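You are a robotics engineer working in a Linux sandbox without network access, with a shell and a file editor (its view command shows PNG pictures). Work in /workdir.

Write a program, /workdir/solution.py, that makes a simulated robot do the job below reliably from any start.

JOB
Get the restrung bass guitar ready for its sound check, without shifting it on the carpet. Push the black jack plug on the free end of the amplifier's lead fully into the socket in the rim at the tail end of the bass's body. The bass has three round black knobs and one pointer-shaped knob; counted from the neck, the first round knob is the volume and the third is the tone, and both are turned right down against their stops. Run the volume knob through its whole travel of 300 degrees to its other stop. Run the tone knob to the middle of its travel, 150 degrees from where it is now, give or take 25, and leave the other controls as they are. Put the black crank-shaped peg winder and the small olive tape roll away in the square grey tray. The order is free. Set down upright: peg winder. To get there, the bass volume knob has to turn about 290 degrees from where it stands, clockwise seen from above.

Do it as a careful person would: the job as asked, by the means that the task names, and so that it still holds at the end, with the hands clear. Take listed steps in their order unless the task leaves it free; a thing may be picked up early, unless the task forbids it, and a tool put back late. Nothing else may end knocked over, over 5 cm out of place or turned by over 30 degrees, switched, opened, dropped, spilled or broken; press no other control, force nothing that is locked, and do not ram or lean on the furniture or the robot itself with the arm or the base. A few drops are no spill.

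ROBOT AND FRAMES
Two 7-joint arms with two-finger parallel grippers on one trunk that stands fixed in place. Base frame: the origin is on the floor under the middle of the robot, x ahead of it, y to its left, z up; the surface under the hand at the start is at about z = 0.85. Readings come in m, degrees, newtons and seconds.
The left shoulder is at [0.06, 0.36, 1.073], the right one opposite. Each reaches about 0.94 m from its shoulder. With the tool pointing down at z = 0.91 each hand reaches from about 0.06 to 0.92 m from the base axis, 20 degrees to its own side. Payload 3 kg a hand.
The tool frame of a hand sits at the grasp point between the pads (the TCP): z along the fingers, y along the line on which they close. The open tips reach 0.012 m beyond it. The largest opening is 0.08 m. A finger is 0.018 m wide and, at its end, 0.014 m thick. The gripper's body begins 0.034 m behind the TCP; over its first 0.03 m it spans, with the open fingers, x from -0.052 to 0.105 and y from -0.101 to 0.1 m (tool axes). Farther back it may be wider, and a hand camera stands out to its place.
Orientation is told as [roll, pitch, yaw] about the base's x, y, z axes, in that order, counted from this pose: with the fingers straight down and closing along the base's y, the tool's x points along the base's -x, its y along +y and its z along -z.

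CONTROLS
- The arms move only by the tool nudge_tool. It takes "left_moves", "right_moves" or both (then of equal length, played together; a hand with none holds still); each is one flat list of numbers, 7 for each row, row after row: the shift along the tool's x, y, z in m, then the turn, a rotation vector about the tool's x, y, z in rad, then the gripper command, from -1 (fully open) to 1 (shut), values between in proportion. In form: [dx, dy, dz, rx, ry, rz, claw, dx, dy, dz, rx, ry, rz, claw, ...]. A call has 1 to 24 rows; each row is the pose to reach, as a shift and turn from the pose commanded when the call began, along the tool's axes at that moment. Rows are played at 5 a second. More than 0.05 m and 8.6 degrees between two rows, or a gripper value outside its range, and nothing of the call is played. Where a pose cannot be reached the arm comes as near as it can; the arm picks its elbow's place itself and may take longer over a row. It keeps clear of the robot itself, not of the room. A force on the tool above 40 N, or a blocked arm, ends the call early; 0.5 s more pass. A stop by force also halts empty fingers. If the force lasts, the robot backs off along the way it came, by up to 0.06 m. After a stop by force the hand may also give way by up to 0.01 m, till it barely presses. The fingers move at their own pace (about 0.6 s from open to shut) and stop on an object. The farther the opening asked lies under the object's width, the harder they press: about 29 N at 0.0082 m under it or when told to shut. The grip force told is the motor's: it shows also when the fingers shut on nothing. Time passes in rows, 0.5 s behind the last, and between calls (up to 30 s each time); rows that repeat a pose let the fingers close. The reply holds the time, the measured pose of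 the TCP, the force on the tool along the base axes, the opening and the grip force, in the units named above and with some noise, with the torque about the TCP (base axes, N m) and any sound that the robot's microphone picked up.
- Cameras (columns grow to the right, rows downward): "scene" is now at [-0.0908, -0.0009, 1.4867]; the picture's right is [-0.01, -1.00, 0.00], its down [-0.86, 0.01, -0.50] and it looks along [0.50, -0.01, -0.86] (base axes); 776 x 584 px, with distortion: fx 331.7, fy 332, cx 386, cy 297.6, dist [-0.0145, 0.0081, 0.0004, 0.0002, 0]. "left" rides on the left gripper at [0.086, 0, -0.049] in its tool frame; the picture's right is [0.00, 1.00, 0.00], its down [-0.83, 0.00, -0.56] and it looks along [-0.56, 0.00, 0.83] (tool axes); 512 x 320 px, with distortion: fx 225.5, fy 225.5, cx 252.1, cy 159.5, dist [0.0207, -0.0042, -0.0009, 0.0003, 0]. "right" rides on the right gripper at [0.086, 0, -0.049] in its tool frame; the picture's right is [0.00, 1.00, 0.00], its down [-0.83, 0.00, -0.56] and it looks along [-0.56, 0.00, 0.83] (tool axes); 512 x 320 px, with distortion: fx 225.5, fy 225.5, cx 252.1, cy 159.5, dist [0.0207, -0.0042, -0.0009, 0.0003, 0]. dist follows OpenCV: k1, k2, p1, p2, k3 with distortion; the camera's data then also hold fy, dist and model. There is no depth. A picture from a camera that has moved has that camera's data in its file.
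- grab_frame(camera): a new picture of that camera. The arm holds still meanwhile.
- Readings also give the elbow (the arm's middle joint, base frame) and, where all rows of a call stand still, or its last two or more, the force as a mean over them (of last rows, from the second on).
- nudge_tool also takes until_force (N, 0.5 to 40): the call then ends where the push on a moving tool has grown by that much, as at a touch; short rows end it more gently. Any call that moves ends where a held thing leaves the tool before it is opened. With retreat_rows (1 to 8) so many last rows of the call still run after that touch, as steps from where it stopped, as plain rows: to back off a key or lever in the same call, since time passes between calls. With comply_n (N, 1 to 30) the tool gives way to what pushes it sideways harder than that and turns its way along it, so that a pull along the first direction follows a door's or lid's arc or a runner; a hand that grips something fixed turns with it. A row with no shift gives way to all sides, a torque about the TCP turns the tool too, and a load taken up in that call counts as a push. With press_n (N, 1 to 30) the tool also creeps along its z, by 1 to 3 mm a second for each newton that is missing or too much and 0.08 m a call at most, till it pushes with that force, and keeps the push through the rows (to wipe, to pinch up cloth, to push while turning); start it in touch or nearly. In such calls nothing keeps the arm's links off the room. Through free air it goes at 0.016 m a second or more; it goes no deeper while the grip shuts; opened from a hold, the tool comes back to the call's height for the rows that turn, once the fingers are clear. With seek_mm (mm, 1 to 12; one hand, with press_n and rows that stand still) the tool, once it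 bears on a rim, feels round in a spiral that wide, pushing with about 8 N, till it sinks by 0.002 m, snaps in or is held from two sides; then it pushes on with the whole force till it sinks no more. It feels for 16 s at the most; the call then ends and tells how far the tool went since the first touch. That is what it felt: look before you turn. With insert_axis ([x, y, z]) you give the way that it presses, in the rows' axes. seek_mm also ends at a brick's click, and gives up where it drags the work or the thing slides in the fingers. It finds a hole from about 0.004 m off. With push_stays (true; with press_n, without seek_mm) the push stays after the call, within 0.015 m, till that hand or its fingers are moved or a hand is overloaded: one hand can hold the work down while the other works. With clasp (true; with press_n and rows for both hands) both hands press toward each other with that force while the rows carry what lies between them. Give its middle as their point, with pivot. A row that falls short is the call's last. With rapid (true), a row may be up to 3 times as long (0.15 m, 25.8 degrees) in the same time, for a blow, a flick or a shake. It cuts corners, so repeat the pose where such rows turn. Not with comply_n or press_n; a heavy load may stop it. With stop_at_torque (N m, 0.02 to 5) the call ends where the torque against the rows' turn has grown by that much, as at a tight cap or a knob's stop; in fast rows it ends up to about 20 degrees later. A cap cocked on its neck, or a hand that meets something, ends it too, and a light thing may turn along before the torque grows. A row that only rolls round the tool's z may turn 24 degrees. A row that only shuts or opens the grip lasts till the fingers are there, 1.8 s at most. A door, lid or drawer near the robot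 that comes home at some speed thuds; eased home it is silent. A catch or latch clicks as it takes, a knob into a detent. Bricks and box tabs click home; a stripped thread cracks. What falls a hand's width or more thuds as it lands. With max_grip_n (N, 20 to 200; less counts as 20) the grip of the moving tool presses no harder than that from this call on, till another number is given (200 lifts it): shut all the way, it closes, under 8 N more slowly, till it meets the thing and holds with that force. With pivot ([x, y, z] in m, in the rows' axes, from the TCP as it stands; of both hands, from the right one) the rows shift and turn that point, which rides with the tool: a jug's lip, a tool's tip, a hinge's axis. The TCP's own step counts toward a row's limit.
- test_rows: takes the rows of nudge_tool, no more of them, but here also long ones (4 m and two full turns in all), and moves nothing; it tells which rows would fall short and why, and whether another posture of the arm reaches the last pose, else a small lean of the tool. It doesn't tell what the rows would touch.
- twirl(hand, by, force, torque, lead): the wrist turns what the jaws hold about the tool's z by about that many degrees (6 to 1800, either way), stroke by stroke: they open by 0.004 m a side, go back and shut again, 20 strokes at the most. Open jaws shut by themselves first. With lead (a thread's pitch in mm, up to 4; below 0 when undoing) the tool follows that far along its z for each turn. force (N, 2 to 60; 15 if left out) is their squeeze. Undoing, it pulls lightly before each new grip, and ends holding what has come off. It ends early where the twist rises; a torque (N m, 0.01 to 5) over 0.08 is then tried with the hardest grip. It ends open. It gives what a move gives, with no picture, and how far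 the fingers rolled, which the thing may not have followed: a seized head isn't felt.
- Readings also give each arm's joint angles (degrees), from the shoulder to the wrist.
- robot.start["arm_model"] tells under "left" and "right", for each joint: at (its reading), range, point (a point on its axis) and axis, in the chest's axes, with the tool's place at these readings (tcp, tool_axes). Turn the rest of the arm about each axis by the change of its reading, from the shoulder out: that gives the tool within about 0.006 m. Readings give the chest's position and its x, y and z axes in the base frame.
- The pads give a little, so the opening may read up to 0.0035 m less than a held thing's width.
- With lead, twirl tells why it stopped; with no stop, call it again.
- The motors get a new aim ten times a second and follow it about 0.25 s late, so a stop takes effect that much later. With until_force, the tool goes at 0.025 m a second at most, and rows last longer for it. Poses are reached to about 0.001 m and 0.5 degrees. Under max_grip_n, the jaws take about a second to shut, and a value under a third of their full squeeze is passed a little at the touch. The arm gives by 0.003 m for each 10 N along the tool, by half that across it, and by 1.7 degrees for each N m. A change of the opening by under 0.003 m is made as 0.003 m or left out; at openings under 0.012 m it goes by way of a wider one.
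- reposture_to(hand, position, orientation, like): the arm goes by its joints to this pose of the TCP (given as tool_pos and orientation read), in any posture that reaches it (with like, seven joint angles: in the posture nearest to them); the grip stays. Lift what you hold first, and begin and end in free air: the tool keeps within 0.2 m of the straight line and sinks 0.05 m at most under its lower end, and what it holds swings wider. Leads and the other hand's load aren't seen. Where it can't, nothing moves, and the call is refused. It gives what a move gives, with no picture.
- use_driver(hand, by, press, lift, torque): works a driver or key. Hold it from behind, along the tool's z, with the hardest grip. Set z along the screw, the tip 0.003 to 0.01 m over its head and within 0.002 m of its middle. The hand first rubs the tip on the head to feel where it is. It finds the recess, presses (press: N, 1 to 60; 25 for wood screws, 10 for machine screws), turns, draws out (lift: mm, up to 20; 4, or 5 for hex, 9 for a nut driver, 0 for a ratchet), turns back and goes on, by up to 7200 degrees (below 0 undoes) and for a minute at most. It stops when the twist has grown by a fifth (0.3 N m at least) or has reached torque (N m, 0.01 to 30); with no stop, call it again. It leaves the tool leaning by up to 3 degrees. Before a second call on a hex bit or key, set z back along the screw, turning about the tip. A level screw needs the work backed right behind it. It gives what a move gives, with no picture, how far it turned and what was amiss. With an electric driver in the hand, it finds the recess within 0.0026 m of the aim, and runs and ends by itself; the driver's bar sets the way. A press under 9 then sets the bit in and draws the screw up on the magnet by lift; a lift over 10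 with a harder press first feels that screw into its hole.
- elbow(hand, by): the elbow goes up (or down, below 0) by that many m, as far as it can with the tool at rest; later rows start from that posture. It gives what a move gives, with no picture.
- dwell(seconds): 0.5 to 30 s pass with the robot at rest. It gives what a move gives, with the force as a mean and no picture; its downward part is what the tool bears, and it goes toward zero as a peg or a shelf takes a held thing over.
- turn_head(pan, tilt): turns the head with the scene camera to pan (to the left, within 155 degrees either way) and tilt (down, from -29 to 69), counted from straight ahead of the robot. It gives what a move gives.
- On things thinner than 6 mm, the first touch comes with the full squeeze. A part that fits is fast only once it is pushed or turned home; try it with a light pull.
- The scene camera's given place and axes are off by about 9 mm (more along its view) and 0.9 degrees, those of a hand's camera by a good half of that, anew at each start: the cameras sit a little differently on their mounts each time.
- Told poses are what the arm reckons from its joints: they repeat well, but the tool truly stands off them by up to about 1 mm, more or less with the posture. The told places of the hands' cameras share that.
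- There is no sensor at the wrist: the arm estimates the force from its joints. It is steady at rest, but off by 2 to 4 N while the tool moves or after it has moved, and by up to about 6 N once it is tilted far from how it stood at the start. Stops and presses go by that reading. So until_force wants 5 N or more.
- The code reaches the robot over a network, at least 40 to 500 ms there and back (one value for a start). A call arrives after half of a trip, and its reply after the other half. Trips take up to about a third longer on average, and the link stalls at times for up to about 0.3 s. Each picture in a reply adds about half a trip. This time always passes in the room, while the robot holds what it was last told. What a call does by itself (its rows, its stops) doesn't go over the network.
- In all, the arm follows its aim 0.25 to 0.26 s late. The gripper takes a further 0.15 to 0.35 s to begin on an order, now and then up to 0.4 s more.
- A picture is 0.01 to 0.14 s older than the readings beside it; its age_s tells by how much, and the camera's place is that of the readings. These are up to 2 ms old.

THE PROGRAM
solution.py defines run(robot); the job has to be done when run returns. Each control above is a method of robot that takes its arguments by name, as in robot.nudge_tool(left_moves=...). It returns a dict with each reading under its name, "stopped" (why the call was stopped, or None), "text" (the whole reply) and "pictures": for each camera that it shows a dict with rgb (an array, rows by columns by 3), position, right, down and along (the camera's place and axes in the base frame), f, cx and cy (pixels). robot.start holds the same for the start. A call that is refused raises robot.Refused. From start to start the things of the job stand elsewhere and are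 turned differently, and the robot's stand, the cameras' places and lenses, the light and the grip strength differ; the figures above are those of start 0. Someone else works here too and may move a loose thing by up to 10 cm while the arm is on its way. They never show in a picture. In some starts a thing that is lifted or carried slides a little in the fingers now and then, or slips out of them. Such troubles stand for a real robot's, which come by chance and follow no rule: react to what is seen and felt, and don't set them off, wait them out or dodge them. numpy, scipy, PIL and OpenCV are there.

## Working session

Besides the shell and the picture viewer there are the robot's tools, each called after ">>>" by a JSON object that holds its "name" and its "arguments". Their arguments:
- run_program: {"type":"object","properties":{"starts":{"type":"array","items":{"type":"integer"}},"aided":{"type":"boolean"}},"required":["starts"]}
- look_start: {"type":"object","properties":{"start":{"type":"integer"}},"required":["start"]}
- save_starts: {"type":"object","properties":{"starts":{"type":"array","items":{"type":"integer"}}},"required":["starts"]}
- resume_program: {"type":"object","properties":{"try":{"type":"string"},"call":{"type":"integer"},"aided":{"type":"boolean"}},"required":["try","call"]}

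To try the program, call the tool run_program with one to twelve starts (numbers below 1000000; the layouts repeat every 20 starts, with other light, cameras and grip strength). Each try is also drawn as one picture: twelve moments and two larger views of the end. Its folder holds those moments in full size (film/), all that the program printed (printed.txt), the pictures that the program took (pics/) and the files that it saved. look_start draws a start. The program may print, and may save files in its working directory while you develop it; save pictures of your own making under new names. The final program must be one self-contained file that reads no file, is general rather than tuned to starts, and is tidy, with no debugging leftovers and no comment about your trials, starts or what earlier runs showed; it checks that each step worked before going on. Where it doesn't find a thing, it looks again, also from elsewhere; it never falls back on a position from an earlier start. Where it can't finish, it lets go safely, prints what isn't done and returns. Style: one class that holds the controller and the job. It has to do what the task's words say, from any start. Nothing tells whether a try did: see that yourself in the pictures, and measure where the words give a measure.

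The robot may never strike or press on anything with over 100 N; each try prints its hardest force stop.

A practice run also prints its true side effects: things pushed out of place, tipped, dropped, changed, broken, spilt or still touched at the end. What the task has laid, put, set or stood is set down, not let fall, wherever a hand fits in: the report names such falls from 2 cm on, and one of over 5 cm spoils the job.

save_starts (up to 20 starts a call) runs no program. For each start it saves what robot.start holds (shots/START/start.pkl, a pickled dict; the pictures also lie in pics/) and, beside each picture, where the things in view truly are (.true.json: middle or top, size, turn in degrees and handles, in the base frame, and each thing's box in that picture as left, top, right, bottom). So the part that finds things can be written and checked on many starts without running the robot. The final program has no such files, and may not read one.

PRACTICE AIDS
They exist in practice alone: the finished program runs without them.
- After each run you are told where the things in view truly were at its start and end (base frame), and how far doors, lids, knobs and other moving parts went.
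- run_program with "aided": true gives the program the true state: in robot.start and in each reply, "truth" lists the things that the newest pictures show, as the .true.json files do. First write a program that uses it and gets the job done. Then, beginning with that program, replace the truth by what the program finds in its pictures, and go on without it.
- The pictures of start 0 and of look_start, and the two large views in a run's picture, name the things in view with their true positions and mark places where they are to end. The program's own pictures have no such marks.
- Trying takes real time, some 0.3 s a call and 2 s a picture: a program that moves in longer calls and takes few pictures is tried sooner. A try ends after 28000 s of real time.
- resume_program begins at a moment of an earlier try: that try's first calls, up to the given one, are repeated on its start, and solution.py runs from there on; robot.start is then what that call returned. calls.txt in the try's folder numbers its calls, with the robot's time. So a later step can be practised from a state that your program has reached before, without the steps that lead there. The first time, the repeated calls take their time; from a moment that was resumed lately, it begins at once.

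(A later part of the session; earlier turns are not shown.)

>>> {"name": "run_program", "arguments": {"starts": [103,104,105,107,108], "aided": true}}

```text
start 103: the program ran to its end; ended at 850 s after 465 calls; force stops 0; side effects: olive tape tipped; string winder tipped; olive tape on the floor; string winder on the floor; grey tray was pushed out of place; string winder was dropped, not set down; picture: runs/027_start103/film.png
truly, at the start (base frame, m): black jack plug middle [0.583, -0.35, 0.856], turned -90.0 degrees; bass guitar middle [0.566, 0.294, 0.911], turned 38.0 degrees; bass volume knob middle [0.675, -0.051, 0.904], turned to 0.0 degrees (shut 0.0, open 300.0); bass tone knob middle [0.684, -0.137, 0.898], turned to 0.0 degrees (shut 0.0, open 300.0); peg winder middle [0.458, -0.418, 0.887], turned 8.0 degrees; grey tray top [0.388, -0.522, 0.854], turned -80.0 degrees; olive masking tape roll middle [0.59, -0.652, 0.859], turned 79.0 degrees; silver jack plug middle [0.808, -0.526, 1.053], turned -90.0 degrees; grey tray middle [0.388, -0.522, 0.862], turned -80.0 degrees; pot nut spanner middle [0.58, -0.525, 0.851], turned -88.0 degrees; amplifier volume knob middle [0.82, -0.572, 1.053], turned to 0.0 degrees (shut 0.0, open 300.0); pickup selector switch middle [0.508, 0.182, 0.927], turned to 0.0 degrees (shut -22.0, open 22.0); orange guitar pick middle [0.628, -0.515, 0.851], turned -121.0 degrees; instrument lead middle [0.654, -0.369, 0.886]; white guitar pick middle [0.628, -0.555, 0.851], turned -85.0 degrees; bass boost knob middle [0.684, -0.094, 0.901], turned to 20.0 degrees (shut 0.0, open 300.0)
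truly, at the end (base frame, m): black jack plug middle [0.582, -0.353, 0.856], turned -87.0 degrees; bass guitar middle [0.568, 0.294, 0.911], turned 38.0 degrees; bass volume knob middle [0.675, -0.052, 0.904], turned to 300.0 degrees (shut 0.0, open 300.0); bass tone knob middle [0.684, -0.138, 0.898], turned to 150.3 degrees (shut 0.0, open 300.0); peg winder middle [0.072, -0.548, 0.028], turned -129.0 degrees; instrument lead middle [0.665, -0.36, 0.886]; filter pointer knob middle [0.667, -0.176, 0.894], turned to 135.0 degrees (shut 0.0, open 150.0); orange guitar pick middle [0.628, -0.515, 0.851], turned -121.0 degrees; pot nut spanner middle [0.58, -0.525, 0.851], turned -88.0 degrees; white guitar pick middle [0.628, -0.555, 0.851], turned -85.0 degrees; bass boost knob middle [0.684, -0.095, 0.901], turned to 20.0 degrees (shut 0.0, open 300.0); pickup selector switch middle [0.509, 0.182, 0.927], turned to 0.0 degrees (shut -22.0, open 22.0); yoghurt cup middle [0.47, 0.4, 0.877], turned -90.0 degrees; bench amplifier middle [0.9, -0.61, 0.996], turned -90.0 degrees; plastic template middle [0.408, -0.19, 0.731], turned -90.0 degrees
truly, parts that move: bass volume knob turns from 0 (shut) to 300 (open) degrees: 0 at the start, 0 to 300 on the way, 300 at the end; bass tone knob turns from 0 (shut) to 300 (open) degrees: 0 at the start, 0 to 150.3 on the way, 150.3 at the end; amplifier volume knob turns from 0 (shut) to 300 (open) degrees: 0 at the start, 0 to 0 on the way, 0 at the end; pickup selector switch turns from -22 (shut) to 22 (open) degrees: 0 at the start, 0 to 0 on the way, 0 at the end; bass boost knob turns from 0 (shut) to 300 (open) degrees: 20 at the start, 20 to 20 on the way, 20 at the end; amplifier power switch turns from -22 (shut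) to 22 (open) degrees: -22 at the start, -22 to -22 on the way, -22 at the end; filter pointer knob turns from 0 (shut) to 150 (open) degrees: 135 at the start, 135 to 135 on the way, 135 at the end; preamp switch turns from -22 (shut) to 22 (open) degrees: 22 at the start, 22 to 22 on the way, 22 at the end
Not done: putting the winder and the tape away: the winder and the tape are not both in the tray
Not done: plugging the lead in: the plug is not home in the socket

start 104: the program ran to its end; ended at 247 s after 133 calls; force stops 0; side effects: none; picture: runs/027_start104/film.png
truly, at the start (base frame, m): black jack plug middle [0.633, -0.4, 0.856], turned -90.0 degrees; bass guitar middle [0.617, 0.244, 0.911], turned 38.0 degrees; bass volume knob middle [0.725, -0.102, 0.904], turned to 0.0 degrees (shut 0.0, open 300.0); bass tone knob middle [0.734, -0.187, 0.898], turned to 0.0 degrees (shut 0.0, open 300.0); peg winder middle [0.408, -0.469, 0.887], turned -141.0 degrees; grey tray top [0.466, -0.603, 0.854], turned 130.0 degrees; olive masking tape roll middle [0.451, -0.77, 0.859], turned -168.0 degrees; pickup selector switch middle [0.558, 0.132, 0.927], turned to 0.0 degrees (shut -22.0, open 22.0); grey tray middle [0.466, -0.603, 0.862], turned 130.0 degrees
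truly, at the end (base frame, m): black jack plug middle [0.779, -0.257, 0.868], turned 38.0 degrees; bass guitar middle [0.616, 0.244, 0.911], turned 38.0 degrees; bass volume knob middle [0.724, -0.102, 0.904], turned to 299.9 degrees (shut 0.0, open 300.0); bass tone knob middle [0.733, -0.187, 0.898], turned to 150.6 degrees (shut 0.0, open 300.0); peg winder middle [0.484, -0.59, 0.891], turned -52.0 degrees; grey tray top [0.466, -0.603, 0.854], turned 130.0 degrees; olive masking tape roll middle [0.455, -0.611, 0.863], turned -128.0 degrees; filter pointer knob middle [0.717, -0.226, 0.894], turned to 135.0 degrees (shut 0.0, open 150.0); bass boost knob middle [0.733, -0.145, 0.901], turned to 20.0 degrees (shut 0.0, open 300.0); instrument lead middle [0.767, -0.405, 0.887]; contact cleaner can middle [0.979, -0.114, 0.907], turned -70.0 degrees; silver jack plug middle [0.858, -0.576, 1.053], turned -90.0 degrees; purple guitar pick middle [0.993, 0.007, 1.007], turned -90.0 degrees; copper desoldering braid middle [0.893, -0.029, 0.853]; green guitar pick middle [0.98, 0.034, 1.006], turned -70.0 degrees; black guitar pick middle [0.999, 0.025, 1.006], turned 110.0 degrees
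truly, parts that move: bass volume knob turns from 0 (shut) to 300 (open) degrees: 0 at the start, 0 to 299.9 on the way, 299.9 at the end; bass tone knob turns from 0 (shut) to 300 (open) degrees: 0 at the start, 0 to 150.6 on the way, 150.6 at the end; pickup selector switch turns from -22 (shut) to 22 (open) degrees: 0 at the start, 0 to 0 on the way, 0 at the end; amplifier volume knob turns from 0 (shut) to 300 (open) degrees: 0 at the start, 0 to 0 on the way, 0 at the end; filter pointer knob turns from 0 (shut) to 150 (open) degrees: 135 at the start, 135 to 135 on the way, 135 at the end; bass boost knob turns from 0 (shut) to 300 (open) degrees: 20 at the start, 20 to 20 on the way, 20 at the end; preamp switch turns from -22 (shut) to 22 (open) degrees: 22 at the start, 22 to 22 on the way, 22 at the end

start 105: the program ran to its end; ended at 257 s after 133 calls; force stops 0; side effects: none; picture: runs/027_start105/film.png
truly, at the start (base frame, m): black jack plug middle [0.633, -0.35, 0.856], turned -90.0 degrees; bass guitar middle [0.617, 0.294, 0.911], turned 38.0 degrees; bass volume knob middle [0.725, -0.052, 0.904], turned to 0.0 degrees (shut 0.0, open 300.0); bass tone knob middle [0.734, -0.137, 0.898], turned to 0.0 degrees (shut 0.0, open 300.0); peg winder middle [0.42, -0.411, 0.887], turned -122.0 degrees; grey tray top [0.583, -0.695, 0.854], turned -89.0 degrees; olive masking tape roll middle [0.483, -0.668, 0.859], turned 93.0 degrees; pickup selector switch middle [0.558, 0.182, 0.927], turned to 0.0 degrees (shut -22.0, open 22.0)
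truly, at the end (base frame, m): black jack plug middle [0.778, -0.207, 0.868], turned 38.0 degrees; bass guitar middle [0.616, 0.294, 0.911], turned 38.0 degrees; bass volume knob middle [0.723, -0.052, 0.904], turned to 300.0 degrees (shut 0.0, open 300.0); bass tone knob middle [0.732, -0.137, 0.898], turned to 154.9 degrees (shut 0.0, open 300.0); peg winder middle [0.606, -0.704, 0.891], turned -92.0 degrees; grey tray top [0.583, -0.695, 0.854], turned -89.0 degrees; olive masking tape roll middle [0.571, -0.694, 0.863], turned 80.0 degrees; filter pointer knob middle [0.716, -0.176, 0.894], turned to 135.0 degrees (shut 0.0, open 150.0); bass boost knob middle [0.733, -0.095, 0.901], turned to 20.0 degrees (shut 0.0, open 300.0); instrument lead middle [0.766, -0.361, 0.887]; contact cleaner can middle [0.979, -0.064, 0.907], turned -70.0 degrees; silver jack plug middle [0.858, -0.526, 1.053], turned -90.0 degrees; purple guitar pick middle [0.993, 0.057, 1.007], turned -90.0 degrees; copper desoldering braid middle [0.893, 0.021, 0.853]; green guitar pick middle [0.98, 0.084, 1.006], turned -70.0 degrees; black guitar pick middle [0.999, 0.075, 1.006], turned 110.0 degrees
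truly, parts that move: bass volume knob turns from 0 (shut) to 300 (open) degrees: 0 at the start, 0 to 300 on the way, 300 at the end; bass tone knob turns from 0 (shut) to 300 (open) degrees: 0 at the start, 0 to 155 on the way, 154.9 at the end; pickup selector switch turns from -22 (shut) to 22 (open) degrees: 0 at the start, 0 to 0 on the way, 0 at the end; amplifier volume knob turns from 0 (shut) to 300 (open) degrees: 0 at the start, 0 to 0 on the way, 0 at the end; filter pointer knob turns from 0 (shut) to 150 (open) degrees: 135 at the start, 135 to 135 on the way, 135 at the end; bass boost knob turns from 0 (shut) to 300 (open) degrees: 20 at the start, 20 to 20 on the way, 20 at the end; preamp switch turns from -22 (shut) to 22 (open) degrees: 22 at the start, 22 to 22 on the way, 22 at the end

start 107: the program ran to its end; ended at 311 s after 153 calls; force stops 0; side effects: none; picture: runs/027_start107/film.png
truly, at the start (base frame, m): black jack plug middle [0.633, -0.4, 0.856], turned -90.0 degrees; bass guitar middle [0.617, 0.244, 0.911], turned 38.0 degrees; bass volume knob middle [0.725, -0.102, 0.904], turned to 0.0 degrees (shut 0.0, open 300.0); bass tone knob middle [0.734, -0.187, 0.898], turned to 0.0 degrees (shut 0.0, open 300.0); peg winder middle [0.526, -0.46, 0.887], turned -123.0 degrees; grey tray top [0.5, -0.775, 0.854], turned -170.0 degrees; olive masking tape roll middle [0.786, -0.748, 0.859], turned 141.0 degrees
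truly, at the end (base frame, m): black jack plug middle [0.78, -0.257, 0.868], turned 38.0 degrees; bass guitar middle [0.617, 0.245, 0.911], turned 38.0 degrees; bass volume knob middle [0.725, -0.101, 0.904], turned to 299.3 degrees (shut 0.0, open 300.0); bass tone knob middle [0.734, -0.187, 0.898], turned to 150.4 degrees (shut 0.0, open 300.0); peg winder middle [0.478, -0.78, 0.891], turned -96.0 degrees; olive masking tape roll middle [0.507, -0.779, 0.863], turned 137.0 degrees; filter pointer knob middle [0.718, -0.225, 0.894], turned to 135.0 degrees (shut 0.0, open 150.0); bass boost knob middle [0.734, -0.144, 0.901], turned to 20.0 degrees (shut 0.0, open 300.0); contact cleaner spray button middle [0.979, -0.114, 0.974], slid to -0.0 (shut 0.0, open 0.003); instrument lead middle [0.767, -0.406, 0.887]; contact cleaner can middle [0.979, -0.114, 0.907], turned -70.0 degrees; silver jack plug middle [0.858, -0.576, 1.053], turned -90.0 degrees; purple guitar pick middle [0.993, 0.007, 1.007], turned -90.0 degrees; copper desoldering braid middle [0.893, -0.029, 0.853]; green guitar pick middle [0.98, 0.034, 1.006], turned -70.0 degrees; black guitar pick middle [0.999, 0.025, 1.006], turned 110.0 degrees
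truly, parts that move: bass volume knob turns from 0 (shut) to 300 (open) degrees: 0 at the start, 0 to 300 on the way, 299.3 at the end; bass tone knob turns from 0 (shut) to 300 (open) degrees: 0 at the start, 0 to 150.4 on the way, 150.4 at the end; amplifier volume knob turns from 0 (shut) to 300 (open) degrees: 0 at the start, 0 to 0 on the way, 0 at the end; filter pointer knob turns from 0 (shut) to 150 (open) degrees: 135 at the start, 135 to 135 on the way, 135 at the end; bass boost knob turns from 0 (shut) to 300 (open) degrees: 20 at the start, 20 to 20 on the way, 20 at the end; pickup selector switch turns from -22 (shut) to 22 (open) degrees: 0 at the start, 0 to 0 on the way, 0 at the end; preamp switch turns from -22 (shut) to 22 (open) degrees: 22 at the start, 22 to 22 on the way, 22 at the end; contact cleaner spray button slides from 0 (shut) to 3 (open) mm: -0 at the start, -0 to -0 on the way, -0 at the end

start 108: the program ran to its end; ended at 224 s after 133 calls; force stops 0; side effects: none; picture: runs/027_start108/film.png
truly, at the start (base frame, m): black jack plug middle [0.583, -0.4, 0.856], turned -90.0 degrees; bass guitar middle [0.567, 0.244, 0.911], turned 38.0 degrees; bass volume knob middle [0.675, -0.102, 0.904], turned to 0.0 degrees (shut 0.0, open 300.0); bass tone knob middle [0.684, -0.187, 0.898], turned to 0.0 degrees (shut 0.0, open 300.0); peg winder middle [0.662, -0.442, 0.887], turned 68.0 degrees; grey tray top [0.455, -0.724, 0.854], turned -27.0 degrees; olive masking tape roll middle [0.54, -0.62, 0.859], turned 107.0 degrees; pickup selector switch middle [0.508, 0.132, 0.927], turned to 0.0 degrees (shut -22.0, open 22.0); bass boost knob middle [0.684, -0.145, 0.901], turned to 20.0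 degrees (shut 0.0, open 300.0); filter pointer knob middle [0.668, -0.226, 0.894], turned to 135.0 degrees (shut 0.0, open 150.0); yoghurt cup middle [0.791, 0.099, 0.877], turned -15.0 degrees; green guitar pick middle [0.93, 0.034, 1.006], turned -70.0 degrees; purple guitar pick middle [0.943, 0.007, 1.007], turned -90.0 degrees
truly, at the end (base frame, m): black jack plug middle [0.729, -0.257, 0.868], turned 38.0 degrees; bass guitar middle [0.567, 0.244, 0.911], turned 38.0 degrees; bass volume knob middle [0.674, -0.101, 0.904], turned to 299.3 degrees (shut 0.0, open 300.0); bass tone knob middle [0.683, -0.187, 0.898], turned to 150.8 degrees (shut 0.0, open 300.0); peg winder middle [0.466, -0.71, 0.891], turned 136.0 degrees; grey tray top [0.455, -0.724, 0.854], turned -27.0 degrees; filter pointer knob middle [0.667, -0.225, 0.894], turned to 135.0 degrees (shut 0.0, open 150.0); bass boost knob middle [0.684, -0.144, 0.901], turned to 20.0 degrees (shut 0.0, open 300.0); instrument lead middle [0.718, -0.406, 0.887]; contact cleaner can middle [0.929, -0.114, 0.907], turned -70.0 degrees; silver jack plug middle [0.808, -0.576, 1.053], turned -90.0 degrees; purple guitar pick middle [0.943, 0.007, 1.007], turned -90.0 degrees; copper desoldering braid middle [0.843, -0.029, 0.853]; black guitar pick middle [0.949, 0.025, 1.006], turned 110.0 degrees; green guitar pick middle [0.93, 0.034, 1.006], turned -70.0 degrees; desoldering wick spool middle [0.924, -0.047, 0.867], turned 40.0 degrees
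truly, parts that move: bass volume knob turns from 0 (shut) to 300 (open) degrees: 0 at the start, 0 to 299.3 on the way, 299.3 at the end; bass tone knob turns from 0 (shut) to 300 (open) degrees: 0 at the start, 0 to 150.8 on the way, 150.8 at the end; pickup selector switch turns from -22 (shut) to 22 (open) degrees: 0 at the start, 0 to 0 on the way, 0 at the end; bass boost knob turns from 0 (shut) to 300 (open) degrees: 20 at the start, 20 to 20 on the way, 20 at the end; filter pointer knob turns from 0 (shut) to 150 (open) degrees: 135 at the start, 135 to 135 on the way, 135 at the end; amplifier volume knob turns from 0 (shut) to 300 (open) degrees: 0 at the start, 0 to 0 on the way, 0 at the end; amplifier power switch turns from -22 (shut) to 22 (open) degrees: -22 at the start, -22 to -22 on the way, -22 at the end; preamp switch turns from -22 (shut) to 22 (open) degrees: 22 at the start, 22 to 22 on the way, 22 at the end
```

```bash
cd /workdir/dev; cat > lt.sh <<'EOF'
#!/bin/bash
# lt.sh run : compact log with truth lines where they change
awk '/^ +truth/{ if($0!=last){print; last=$0}; next} /grab_frame|test_rows every/{next} {print}' /workdir/runs/$1/log.txt | sed -e 's/the force on the tool changed by as much as was asked; the commanded.*/FORCE/' -e 's/the torque grew by.*/TORQUE/' -e 's/, /,/g' -e 's/^ *//' | cut -c1-${W:-200}
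EOF
chmod +x lt.sh; ./lt.sh 027_start103 | sed -n '18,125p'
```

```text
18.2 seek([tape]) -> True
= Thing([0.589,-0.6529,0.85] 0 q0.84 c222)
18.2 seek([winder]) -> True
= Thing([0.472,-0.4168,0.85] 8 q0.75 c689)
18.2 grasps([tape]) -> [Plan({'cost': 0.34,'pitch': 0,'yaw': 15.0})]
18.2 grasps([winder]) -> [Plan({'cost': 0.035,'pitch': 0,'yaw': 97.519})]
#13 r [0.5897,-0.6528,0.9594] [0.3,-0.4,14.7] F[-0.4,2.1,1.0] M0.09 gap 0.08  
28.1 still_there([tape]) -> True
= Thing([0.5892,-0.6527,0.85] 0 q0.93 c303)
#15 r [0.5893,-0.6524,0.8894] [-0.2,0.3,15.4] F[-0.1,0.2,0.9] M0.13 gap 0.0431  
#17 r [0.5892,-0.6531,0.8641] [-0.2,-0.1,14.9] F[-0.1,0.4,1.5] M0.19 gap 0.0431 {'until_force': 8} 
#18 r [0.5888,-0.6526,0.8646] [0.3,-0.3,14.8] F[0.2,0.3,0.7] M0.12 gap 0.0264 {'max_grip_n': 20} 
34.3 take([tape]) -> True
= Thing([0.5892,-0.6527,0.85] 0 q0.93 c303)
#19 r [0.5887,-0.6525,0.9028] [0.3,-0.3,14.8] F[0.5,0.2,-1.5] M0.1 gap 0.0264  
#21 r [0.369,-0.5272,0.9018] [-0.1,0.0,10.3] F[0.7,-0.7,0.2] M0.01 gap 0.0264  
truth jack [0.583,-0.35,0.856] -90.0 90; peg [0.458,-0.418,0.887] 8.0 0; tape [0.371,-0.527,0.897] 75.0 0; grey [0.388,-0.522,0.862] -80.0 0
39.6 still_there([tray]) -> True
= Thing([0.3925,-0.522,0.85] 100 q0.80 c3145)
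#23 r [0.3741,-0.5252,0.8829] [-0.1,0.0,10.3] F[-0.7,0.3,1.6] M0.13 gap 0.0264  
#24 r [0.374,-0.5259,0.8683] [0.0,0.0,10.3] F[-0.3,0.3,2.8] M0.04 gap 0.0264 {'until_force': 7} stopped in row 6 (right hand): FORCE
#25 r [0.3741,-0.5259,0.8683] [-0.1,0.0,10.3] F[-0.2,0.3,2.7] M0.04 gap 0.0353  
#26 r [0.3741,-0.525,0.9028] [-0.1,0.1,10.3] F[-0.6,-0.7,-1.0] M-0.05 gap 0.0353  
46.9 stow([tape]) -> None
#27 r [0.3747,-0.5249,0.9601] [-0.1,0.4,10.2] F[-0.4,-0.4,1.0] M0.0 gap 0.0797  
#28 r [0.3748,-0.5265,0.9945] [-0.2,-0.1,20.1] F[-0.5,1.3,-0.1] M0.18 gap 0.0797  
truth jack [0.583,-0.35,0.856] -90.0 90; peg [0.458,-0.418,0.887] 8.0 0; tape [0.376,-0.526,0.863] 75.0 0; grey [0.388,-0.522,0.862] -80.0 0
#30 r [0.3737,-0.5254,0.9943] [0.1,0.1,-40.1] F[-1.1,-0.4,-0.5] M0.02 gap 0.0797  
52.8 seek([tray]) -> True
= Thing([0.3874,-0.5228,0.85] 100 q0.93 c5502)
52.8 seek([tape]) -> True
= Thing([0.3745,-0.5266,0.854] -5 q0.83 c365)
52.8 search([tape]) -> None
52.8 grasps([winder]) -> [Plan({'cost': 1.81,'pitch': 0,'yaw': 97.519})]
#33 r [0.4723,-0.4172,0.9636] [0.1,0.1,97.9] F[-1.2,-0.5,0.2] M0.02 gap 0.0797  
58.7 still_there([winder]) -> True
= Thing([0.472,-0.42,0.85] 3 q0.78 c572)
#35 r [0.4717,-0.4195,0.9439] [-0.2,0.0,97.1] F[-1.1,1.1,1.3] M0.06 gap 0.0598  
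#37 r [0.4721,-0.4199,0.9105] [0.2,-0.1,97.6] F[-0.6,0.0,1.7] M0.03 gap 0.0288 {'until_force': 8} 
#38 r [0.4721,-0.4199,0.9105] [0.2,-0.1,97.6] F[-0.5,0.0,1.8] M0.03 gap 0.0133 {'max_grip_n': 200} 
65.2 take([winder]) -> True
= Thing([0.472,-0.42,0.85] 3 q0.78 c572)
#39 r [0.4717,-0.4199,0.9484] [0.2,0.0,97.6] F[-1.5,-0.8,-0.6] M-0.06 gap 0.009  
#41 r [0.4124,-0.5249,0.9483] [-0.2,-0.2,25.7] F[-0.9,0.8,0.2] M0.07 gap 0.0087  
truth jack [0.583,-0.35,0.856] -90.0 90; peg [0.411,-0.51,0.901] -63.0 2; tape [0.348,-0.567,0.863] 75.0 0; grey [0.36,-0.563,0.862] -79.0 0
70.0 seek([tray]) -> True
= Thing([0.3595,-0.564,0.85] 101 q0.94 c5830)
70.0 still_there([tray]) -> False
= Thing([0.3595,-0.564,0.85] 101 q0.94 c5830)
#44 r [0.3486,-0.5706,0.9477] [0.3,0.0,26.1] F[1.4,1.0,-0.1] M0.02 gap 0.0087  
truth jack [0.583,-0.35,0.856] -90.0 90; peg [0.349,-0.554,0.901] -63.0 6; tape [0.305,-0.61,0.863] 97.0 0; grey [0.315,-0.602,0.862] -57.0 0
72.6 seek([tray]) -> True
= Thing([0.3132,-0.6038,0.85] 123 q0.92 c6339)
72.6 still_there([tray]) -> False
= Thing([0.3132,-0.6038,0.85] 123 q0.92 c6339)
#47 r [0.3097,-0.6424,0.9487] [0.1,-0.1,32.9] F[0.4,0.9,0.9] M0.05 gap 0.0087  heard: thud,thud
truth jack [0.583,-0.35,0.856] -90.0 90; peg [0.308,-0.625,0.902] -56.0 8; tape [0.267,-0.637,0.009] 84.0 180
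75.2 seek([tray]) -> False
= Thing([0.3132,-0.6038,0.85] 123 q0.92 c6339)
75.2 still_there([tray]) -> None
= Thing([0.3132,-0.6038,0.85] 123 q0.92 c6339)
#49 r [0.3097,-0.6431,0.9344] [0.1,-0.1,32.9] F[-0.5,0.8,2.3] M0.1 gap 0.0087 {'until_force': 7} stopped in row 7 (right hand): FORCE
#50 r [0.3097,-0.643,0.9343] [0.1,-0.1,32.9] F[-0.7,0.7,1.7] M0.1 gap 0.0177  
#51 r [0.3097,-0.6425,0.9691] [0.1,-0.1,32.9] F[-1.1,0.3,-0.2] M-0.03 gap 0.0177  
80.7 stow([winder]) -> None
#52 r [0.3095,-0.642,0.9941] [-0.2,0.0,40.2] F[-0.8,-0.8,-1.1] M-0.07 gap 0.08  
truth jack [0.583,-0.35,0.856] -90.0 90; peg [0.312,-0.623,0.887] -56.0 0; tape [0.267,-0.637,0.009] 84.0 180
#54 r [0.3094,-0.6433,0.9938] [-0.2,0.1,-19.9] F[-0.4,0.1,0.0] M0.06 gap 0.08  
85.3 seek([tray]) -> False
= Thing([0.3132,-0.6038,0.85] 123 q0.92 c6339)
85.3 seek([winder]) -> True
= Thing([0.3182,-0.6363,0.854] -54 q0.77 c937)
85.3 search([winder]) -> None
85.3 grasps([tape]) -> [Plan({'cost': 6.055,'pitch': 12,'yaw': 10.3})]
#57 r [0.3801,-0.5252,0.9605] [0.4,12.0,10.3] F[-1.6,-0.2,0.2] M0.12 gap 0.08  
89.6 seek([tape]) -> True
= Thing([0.287,-0.6374,0.854] 0 q0.52 c207)
89.6 still_there([tape]) -> False
= Thing([0.287,-0.6374,0.854] 0 q0.52 c207)
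89.6 take([tape]) -> False
= Thing([0.287,-0.6374,0.854] 0 q0.52 c207)
89.6 stow([tape]) -> None
#59 r [0.2858,-0.6379,0.9945] [-0.2,0.2,20.0] F[0.3,1.8,0.3] M0.03 gap 0.08  
#61 r [0.2882,-0.6368,0.994] [0.3,-0.1,-40.1] F[-1.0,0.3,0.6] M-0.02 gap 0.08  
95.1 seek([tray]) -> True
= Thing([0.1418,-0.5471,0.85] 26 q0.60 c1254)
95.1 seek([tape]) -> True
= Thing([0.1822,-0.6016,0.85] 0 q0.55 c170)
95.1 search([tape]) -> None
95.1 grasps([tape]) -> [Plan({'cost': 7.732,'pitch': 24,'yaw': 300.0})]
95.1 grasps([winder]) -> [Plan({'cost': 1.488,'pitch': 24,'yaw': 35.698})]
#64 r [0.3297,-0.6283,0.9647] [-0.1,24.1,35.8] F[-1.5,-1.0,1.1] M0.12 gap 0.08  
100.3 still_there([winder]) -> True
= Thing([0.3181,-0.6367,0.854] -56 q0.63 c351)
#66 r [0.3287,-0.6285,0.9448] [0.0,24.2,35.7] F[-0.8,-0.6,1.5] M0.17 gap 0.0298  
#68 r [0.3185,-0.6366,0.9143] [0.0,24.2,35.7] F[-0.9,1.3,2.1] M0.32 gap 0.0298 {'until_force': 8} 
#69 r [0.3184,-0.6363,0.9145] [-0.3,23.7,35.6] F[-0.7,0.7,1.8] M0.28 gap 0.013 {'max_grip_n': 200} 
106.3 take([winder]) -> True
= Thing([0.3181,-0.6367,0.854] -56 q0.63 c351)
#70 r [0.3183,-0.6362,0.9481] [0.2,23.7,35.8] F[-1.0,1.2,-0.4] M0.26 gap 0.013  
#72 r [0.1263,-0.582,0.9489] [-0.4,24.1,-48.9] F[1.3,1.0,-1.1] M0.23 gap 0.013  
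truth jack [0.583,-0.35,0.856] -90.0 90; peg [0.139,-0.574,0.922] -141.0 0; tape [0.267,-0.637,0.009] 84.0 180
112.1 seek([tray]) -> True
= Thing([0.0715,-0.4624,0.85] 0 q0.95 c3277)
112.1 still_there([tray]) -> False
= Thing([0.0715,-0.4624,0.85] 0 q0.95 c3277)
#74 test_rows right hand would fall short: row 3,4 (row 3: joint 2,4 at its end (1 is at the shoulder); short by 0.034 m and 5.0 degrees; no clear posture reaches
#75 test_rows right hand would fall short: row 4,5,6,7 (row 4: joint 2,4 at its end (1 is at the shoulder); short by 0.018 m and 4.0 degrees; no clear posture r
```

```bash
cd /workdir/dev; ls; wc -l src/*; cat src/a_head.py
```

```text
amp.py
base.py
build.sh
cal0.py
cal1.py
calls.py
col.py
crops.py
drop.txt
drop2.txt
ds.py
e1.py
ed.py
final_026.py
fix0.npy
fixes.pkl
geo.py
lg.sh
lt.sh
meas.py
mont.py
off.py
plugf.txt
side.py
slide.py
src
src_016
src_026
t1.py
t10.py
t11.py
t12.py
t13.py
t14.py
t15.py
t16.py
t17.py
t18.py
t19.py
t2.py
t20.py
t21.py
t22.py
t23.py
t24.py
t3.py
t4.py
t5.py
t6.py
t7.py
t7b.py
t8.py
t9.py
zoom.py
  150 src/a_head.py
  146 src/b_move.py
  276 src/c_see.py
  565 src/d_job.py
   46 src/z_debug.py
 1183 total
"""Get the bass ready for its sound check: tidy up, set two knobs and plug the lead in.

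Things are found by fitting their shapes to pictures from the right hand's camera, whose mount is
calibrated on the grain of the bench. Lengths are in metres, angles in degrees, forces in newtons.
"""
from contextlib import suppress
from itertools import product
from types import SimpleNamespace

import cv2
import numpy as np
from scipy.optimize import least_squares
from scipy.spatial import ConvexHull
from scipy.spatial.transform import Rotation

UP = np.array([0.0, 0.0, 1.0])
FINGERS_DOWN = np.diag([-1.0, 1.0, -1.0])
BENCH = 0.85


def turned(vector):
    """The rotation matrix for a rotation vector in degrees."""
    return Rotation.from_rotvec(np.asarray(vector, float), degrees=True).as_matrix()


def facing(yaw, pitch=0.0, roll=0.0):
    """The tool's axes for an orientation as the robot tells it."""
    return Rotation.from_euler("xyz", [roll, pitch, yaw], degrees=True).as_matrix() @ FINGERS_DOWN


def attitude_of(pose):
    """The axes of a thing at a pose (x, y, z, yaw, pitch, roll); the last two may be left out."""
    return Rotation.from_euler("ZYX", [*pose[3:], 0, 0][:3], degrees=True).as_matrix()


def placed(points, pose):
    return points @ attitude_of(pose).T + pose[:3]


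def heading(vector):
    return np.degrees(np.arctan2(vector[1], vector[0]))


def wrapped(angle, period=360):
    return (angle + period / 2) % period - period / 2


def ramp(value, zero, one):
    return np.clip((value - zero) / (one - zero), 0, 1)


def block(*spans):
    """The corners of a box, given its spans along x, y and z."""
    return np.array(list(product(*spans)), float)


def rod(profile, at=(0, 0, 0), along_x=False):
    """Points on a round part, given as (distance along its axis, radius) pairs."""
    angles = np.radians(np.arange(0, 360, 15))
    points = np.array([(r * np.cos(a), r * np.sin(a), t) for t, r in profile for a in angles])
    return (points[:, [2, 0, 1]] if along_x else points) + at


def shape(looks, cell, symmetry=360, tint=None, leans=False):
    """A thing as convex parts, listed under the look that they have in a picture."""
    return SimpleNamespace(looks=looks, cell=cell, symmetry=symmetry, tint=tint, leans=leans,
                           parts=next(iter(looks.values())))


# The things, each in a frame of its own that lies on the bench.
TAPE_WIDTH, TAPE_HEIGHT = 0.027, 0.018
TAPE = shape({"roll": [rod([(0, TAPE_WIDTH / 2), (TAPE_HEIGHT, TAPE_WIDTH / 2)])]}, 0.003, 0, "olive")

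# The winder's z runs up its handle, and its head lies towards -x.
HANDLE_WIDTH, HANDLE_GRIP, HEAD_WIDTH = 0.0135, 0.06, 0.026
HEAD = block((-0.036, -0.009), (-0.0065, 0.0065), (0, 0.02))
CRANK = block((-0.03, 0.006), (-0.0042, 0.0042), (0.02, 0.0245))
HANDLE = rod([(0.0245, 0.0048), (0.065, 0.0065), (0.074, 0.0045)])
WINDER = shape({"glossy": [HEAD, CRANK, HANDLE], "black": [HANDLE]}, 0.003)
# Fallen, it rests one of four ways round; its frame then lies under the grip, with x along the handle to the crank.
FALLEN_WINDERS = [shape({"glossy": [part @ (turned([roll, 0, 0]) @ turned([0, -90, 0])).T + (HANDLE_GRIP, 0, height)
                                    for part in WINDER.parts]}, 0.003, leans=True)
                  for roll, height in ((90, 0.0065), (-90, 0.0065), (180, 0.0065), (0, 0.036))]

TRAY_HALF, TRAY_HEIGHT, TRAY_FLOOR, TRAY_WALL = np.array([0.0555, 0.0505]), 0.025, 0.004, 0.006
TRAY = shape({"grey": [np.vstack([rod([(0.014, 0.007), (TRAY_HEIGHT, 0.008)], (*(TRAY_HALF - 0.007) * side, 0))
                                  for side in product((-1, 1), repeat=2)])]}, 0.006, 180)

# The plug's x runs from the barrel's front along the pin.
PIN_LENGTH, BARREL_RADIUS = 0.0305, 0.0062
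PIN = rod([(0, 0.003), (PIN_LENGTH, 0.003)], (0, 0, BARREL_RADIUS), along_x=True)
BARREL = rod([(-0.034, 0.0035), (-0.022, BARREL_RADIUS), (0, BARREL_RADIUS)], (0, 0, BARREL_RADIUS), along_x=True)
PLUG = shape({"foreign": [PIN, BARREL], "metal": [PIN]}, 0.002, tint="dim")

# The bass's frame lies under the tone knob, with y along the knobs towards the neck.
CAPS = {"volume": np.array([-0.009, 0.085, 0.0612]), "boost": np.array([0.0003, 0.043, 0.0575]),
        "tone": np.array([0.0, 0.0, 0.0545])}
KNOB_WIDTH = 0.0256
KNOBS = shape({"fitting": [rod([(-0.014, 0.013), (-0.001, 0.011)], cap) for cap in CAPS.values()]
               + [rod([(-0.012, 0.011), (0, 0.006)], (-0.017, -0.0385, 0.05))]}, 0.003)

CAP = shape({"cap": [rod([(-0.0002, 0.008), (0, 0.008)])]}, 0.001, 0)
SOCKET = shape({"ring": [rod([(0, 0.0078), (0.0002, 0.0078)], along_x=True)]}, 0.002)
SOCKET_PLACE, SOCKET_YAW, SOCKET_RISE = np.array([0.035, -0.055, 0.018]), 127.4, 3.3
BARE_TOP = np.array([-0.18, 0.075, 0.0475])

# The amplifier's frame lies under the middle of its front, with x into the cabinet.
AMPLIFIER = shape({"grille": [block((-0.005, 0.005), (-0.112, 0.112), (0.008, 0.168))]}, 0.008, 180)
HANGING_LEAD = np.array([(0, 0.09, 0.203), (-0.043, 0.09, 0.203), (-0.071, 0.091, 0.186), (-0.086, 0.094, 0.152),
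                         (-0.103, 0.109, 0.09), (-0.121, 0.126, 0.03), (-0.141, 0.146, 0.003)])

# The hand in its tool frame, as boxes on the side of +y; the fingers are given from their pads.
PALM = np.array([[(-0.026, -1, -0.1), (0.026, 0.102, -0.034)], [(-0.054, -1, -0.1), (0.106, 0.02, -0.044)],
                 [(-0.055, -1, -0.3), (0.055, 0.055, -0.1)]])
FINGER = np.array([[(-0.009, 0, -0.012), (0.009, 0.015, 0.012)], [(-0.011, 0, -0.034), (0.011, 0.026, -0.012)]])
SHOULDER = {"left": np.array([0.06, 0.36, 1.073]), "right": np.array([0.06, -0.36, 1.073])}
ARM_REACH = 0.71
OPEN = 0.08

SHAPES = {"amplifier": [AMPLIFIER], "bass": [KNOBS], "plug": [PLUG], "tray": [TRAY], "tape": [TAPE],
          "winder": [WINDER, *FALLEN_WINDERS]}
WIDTHS = {"tape": (TAPE_WIDTH, TAPE_HEIGHT), "winder": (HANDLE_WIDTH, HEAD_WIDTH),
          "plug": (2 * BARREL_RADIUS,), "knob": (KNOB_WIDTH,)}

VOLUME_TURN, TONE_TURN = 300, 150
CRUISE = BENCH + 0.11
CARRY = 0.038
GOOD_FIT = 0.5
TOO_RISKY = 35
SURVEY = [((0.40, -0.66, 1.16), (0, 10)), ((0.52, -0.66, 1.12), (0, -22)), ((0.55, -0.50, 1.16), (-70, 10)),
          ((0.52, -0.20, 1.15), (0, 10)), ((0.55, -0.45, 1.15), (90, 15))]
REGIONS = {"amplifier": ((0.8, -0.65), 0.3), "bass": ((0.65, -0.2), 0.3), "plug": ((0.6, -0.4), 0.35),
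           "tray": ((0.55, -0.6), 0.4), "tape": ((0.55, -0.6), 0.4), "winder": ((0.55, -0.6), 0.4)}
FARTHER_SURVEY = [((0.45, -0.85, 1.12), (-30, 0)), ((0.50, -0.60, 1.10), (140, 10)), ((0.55, -0.40, 1.10), (20, -10)),
                  ((0.55, -0.02, 1.15), (40, 0))]


class SoundCheck:
    """The controller and the job."""

    def __init__(self, robot):
        self.robot = robot
        self.state = dict(robot.start)
        self.opening = {"left": OPEN, "right": OPEN}
        self.mount = np.zeros(6)
        self.wood = None
        self.calibrated, self.matches = [], []
        self.things = {}
        self.held = None
```

```bash
cd /workdir/dev; cat src/b_move.py
```

```text
    # Moving

    def pose(self, hand="right"):
        roll, pitch, yaw = self.state[f"{hand}_orientation"]
        return np.array(self.state[f"{hand}_tool_pos"], float), facing(yaw, pitch, roll)

    def nudge(self, steps, hand="right", **options):
        """Play rows of shifts and turns (in radians) along the tool's axes; true if nothing stopped them."""
        claw = 1 - 2 * self.opening[hand] / OPEN
        rows = [float(value) for step in steps for value in (*step, claw)]
        self.state.update(self.robot.nudge_tool(**{f"{hand}_moves": rows}, **options))
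        return not self.state["stopped"] and "out of reach" not in self.state["text"]

    def grip(self, opening, hand="right", **options):
        self.opening[hand] = opening
        self.nudge(np.zeros((1, 6)), hand, **options)

    def gripping(self, name):
        return any(-0.005 < self.state["right_finger_gap"] - width < 0.003 for width in WIDTHS[name])

    @staticmethod
    def relative(poses, origin):
        place, axes = origin
        return [[*(p - place) @ axes, *Rotation.from_matrix(axes.T @ a).as_rotvec()] for p, a in poses]

    @staticmethod
    def lean_and_yaw(place, axes, hand="right"):
        """Split the tool's axes into a lean and a yaw, counted the way round that the wrist can go."""
        normal = np.cross(UP, -axes[:, 2])
        lean = normal * np.degrees(np.arctan2(np.linalg.norm(normal), -axes[2, 2])) / (np.linalg.norm(normal) + 1e-12)
        middle = heading(place - SHOULDER[hand]) + 45
        return lean, middle + wrapped(heading((turned(-lean) @ axes @ FINGERS_DOWN)[:, 0]) - middle)

    def route(self, stops, step, hand="right"):
        """Evenly spaced poses along straight lines from stop to stop."""
        poses = []
        for (p0, a0), (p1, a1) in zip(stops, stops[1:]):
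            (lean0, yaw0), (lean1, yaw1) = self.lean_and_yaw(p0, a0, hand), self.lean_and_yaw(p1, a1, hand)
            turn = np.linalg.norm(lean1 - lean0) + abs(yaw1 - yaw0)
            count = max(1, int(np.ceil(max(np.linalg.norm(p1 - p0) / step, turn / 7.5))))
            poses += [(p0 + t * (p1 - p0), turned(lean0 + t * (lean1 - lean0)) @ facing(yaw0 + t * (yaw1 - yaw0)))
                      for t in np.arange(1, count + 1) / count]
        return poses

    def go(self, *stops, hand="right", step=0.04, **options):
        """Move through the stops in straight lines; true if the tool got to the last one."""
        origin = self.pose(hand)
        poses = self.route([origin, *stops], step, hand)
        for first in range(0, len(poses), 22):
            batch = poses[first:first + 22]
            if not self.nudge(self.relative(batch, origin), hand, **options):
                break
            origin = batch[-1]
        return np.linalg.norm(self.pose(hand)[0] - stops[-1][0]) < 0.004

    def rise(self, height, hand="right", **options):
        place, axes = self.pose(hand)
        return place[2] > height - 0.002 or self.go((np.array([*place[:2], height]), axes), hand=hand, **options)

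    @staticmethod
    def stretch(places, axes):
        """How far the right wrist is from its shoulder at one pose of the tool or at many."""
        wrist = places - 0.21 * axes[..., 2] - SHOULDER["right"]
        along = (wrist * axes[..., 2]).sum(-1)
        return np.hypot(along, np.sqrt((wrist ** 2).sum(-1) - along ** 2) - 0.088)

    def leant(self, place, axes, about=None, pivot=None):
        """A pose, leant by as little as keeps the arm from stretching: towards the shoulder, or about an axis."""
        about = turned(heading(place - SHOULDER["right"]) * UP)[:, 1] if about is None else about
        pivot = place if pivot is None else pivot
        turns = [turned(angle * about) for angle in sorted(range(-18, 19, 2), key=abs)]
        poses = [(pivot + turn @ (place - pivot), turn @ axes) for turn in turns]
        return next((pose for pose in poses if self.stretch(*pose) < ARM_REACH), (place, axes))

    def in_reach(self, *stops):
        origin = self.pose()
        poses = self.route([origin, *stops], 0.04)
        rows = [float(value) for row in self.relative(poses[::-(len(poses) // 20 + 1)][::-1], origin)
                for value in (*row, -1)]
        return "fall short" not in self.robot.test_rows(right_moves=rows)["text"]

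    # Keeping clear

    @staticmethod
    def lattice(low, high, step):
        """Points on the faces of a box."""
        points = block(*(np.linspace(a, b, int((b - a) / step) + 2) for a, b in zip(low, high)))
        return points[(np.isclose(points, low) | np.isclose(points, high)).any(1)]

    def obstacles(self, without=()):
        """Points on the things that the hand has to keep off."""
        clouds = [np.array([[9.0, 9.0, 9.0]])]
        for name, thing in self.things.items():
            if name == self.held or name in without or name == "plug":
                continue
            if name == "amplifier":
                points = np.vstack([self.lattice((0, -0.115, 0), (0.04, 0.115, 0.28), 0.025),
                                    self.lattice((-0.02, -0.09, 0.19), (0, 0.09, 0.215), 0.025),
                                    *map(np.linspace, HANGING_LEAD, HANGING_LEAD[1:], [6] * 6)])
            elif name == "bass":
                points = self.lattice((-0.27, -0.07, 0.04), (0.05, -0.04, 0.055), 0.02)
            elif name == "tray":
                points = self.lattice((*TRAY_WALL / 2 - TRAY_HALF, 0), (*TRAY_HALF - TRAY_WALL / 2, TRAY_HEIGHT), 0.01)
                points = points[(points[:, 2] > 0.01) & (abs(points[:, :2]) > TRAY_HALF - TRAY_WALL).any(1)]
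            else:
                parts = [part[::len(part) // 24 + 1] for part in thing.model.parts]
                points = np.vstack(parts + [(part + part[::-1]) / 2 for part in parts])
            clouds.append(points @ thing.axes.T + thing.place)
        return np.vstack(clouds)

    def hazard(self, poses, opening, obstacles, margin=0.02):
        """A cost for each pose of the right hand, from how near it is to things and to the arm's limits."""
        places, axes = (np.array(column) for column in zip(*poses))
        room = np.full(len(places), 1.0)
        near = obstacles[np.linalg.norm(obstacles[:, :2] - places[:, :2].mean(0), axis=1)
                         < np.ptp(places[:, :2], axis=0).max() + 0.3]
        local = ((near - places[:, None]) @ axes).astype(np.float32)
        local[..., 1] = abs(local[..., 1])
        for low, high in [*PALM, *FINGER + [0, opening / 2, 0]]:
            outside = np.maximum(low - local, local - high)
            distance = np.linalg.norm(np.maximum(outside, 0), axis=2) + np.minimum(outside.max(2), 0)
            room = np.minimum(room, distance.min(1, initial=1))
        corners = np.vstack([block((low[0], high[0]), (-high[1], high[1]), (high[2],)) for low, high in PALM])
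        height = (places[:, 2:] + axes[:, 2] @ corners.T).min(1) - BENCH
        stretch = self.stretch(places, axes)
        twist = abs(wrapped(heading(axes[:, :, 1].T) - heading((places - SHOULDER["right"]).T) - 135))
        return (10 * np.maximum(1 - room / margin, 0) ** 2 + 2 * ramp(height, 0.03, 0.008) + (twist / 140) ** 4
                + 3 * ramp(stretch, ARM_REACH - 0.03, ARM_REACH) + 2 * ramp(stretch, 0.24, 0.205)
                + 100 * ((height < 0.006) | (stretch > ARM_REACH) | (stretch < 0.2) | (twist > 150)))

    def travel(self, place, axes):
        """Take the right hand to a pose by the least hazardous of a few ways; a load keeps its height."""
        if not self.held:
            self.rise(CRUISE)
        start, obstacles = self.pose(), self.obstacles()
        level = np.array([*place[:2], max(place[2], 0 if self.held else CRUISE)])
        ways = [[(level, axes)]]
        shifts = [(-0.06, 0, 0), (-0.12, 0, 0), (0, 0.07, 0), (0, -0.07, 0), (0.06, 0, 0)]
        for shift in shifts + ([] if self.held else [(0, 0, 0.05), (-0.1, 0, 0.05)]):
            leave, arrive = (start[0] + shift, start[1]), (level + shift, axes)
            ways += [[leave, (level, axes)], [arrive, (level, axes)], [leave, arrive, (level, axes)]]
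        opening = self.state["right_finger_gap"]
        way = min(ways, key=lambda stops: 0.4 * len(stops)
                  + self.hazard(self.route([start, *stops], 0.025), opening, obstacles).max())
        return self.go(*way, *([(place, axes)] if level[2] > place[2] else []), step=0.025 if self.held else 0.04)
```

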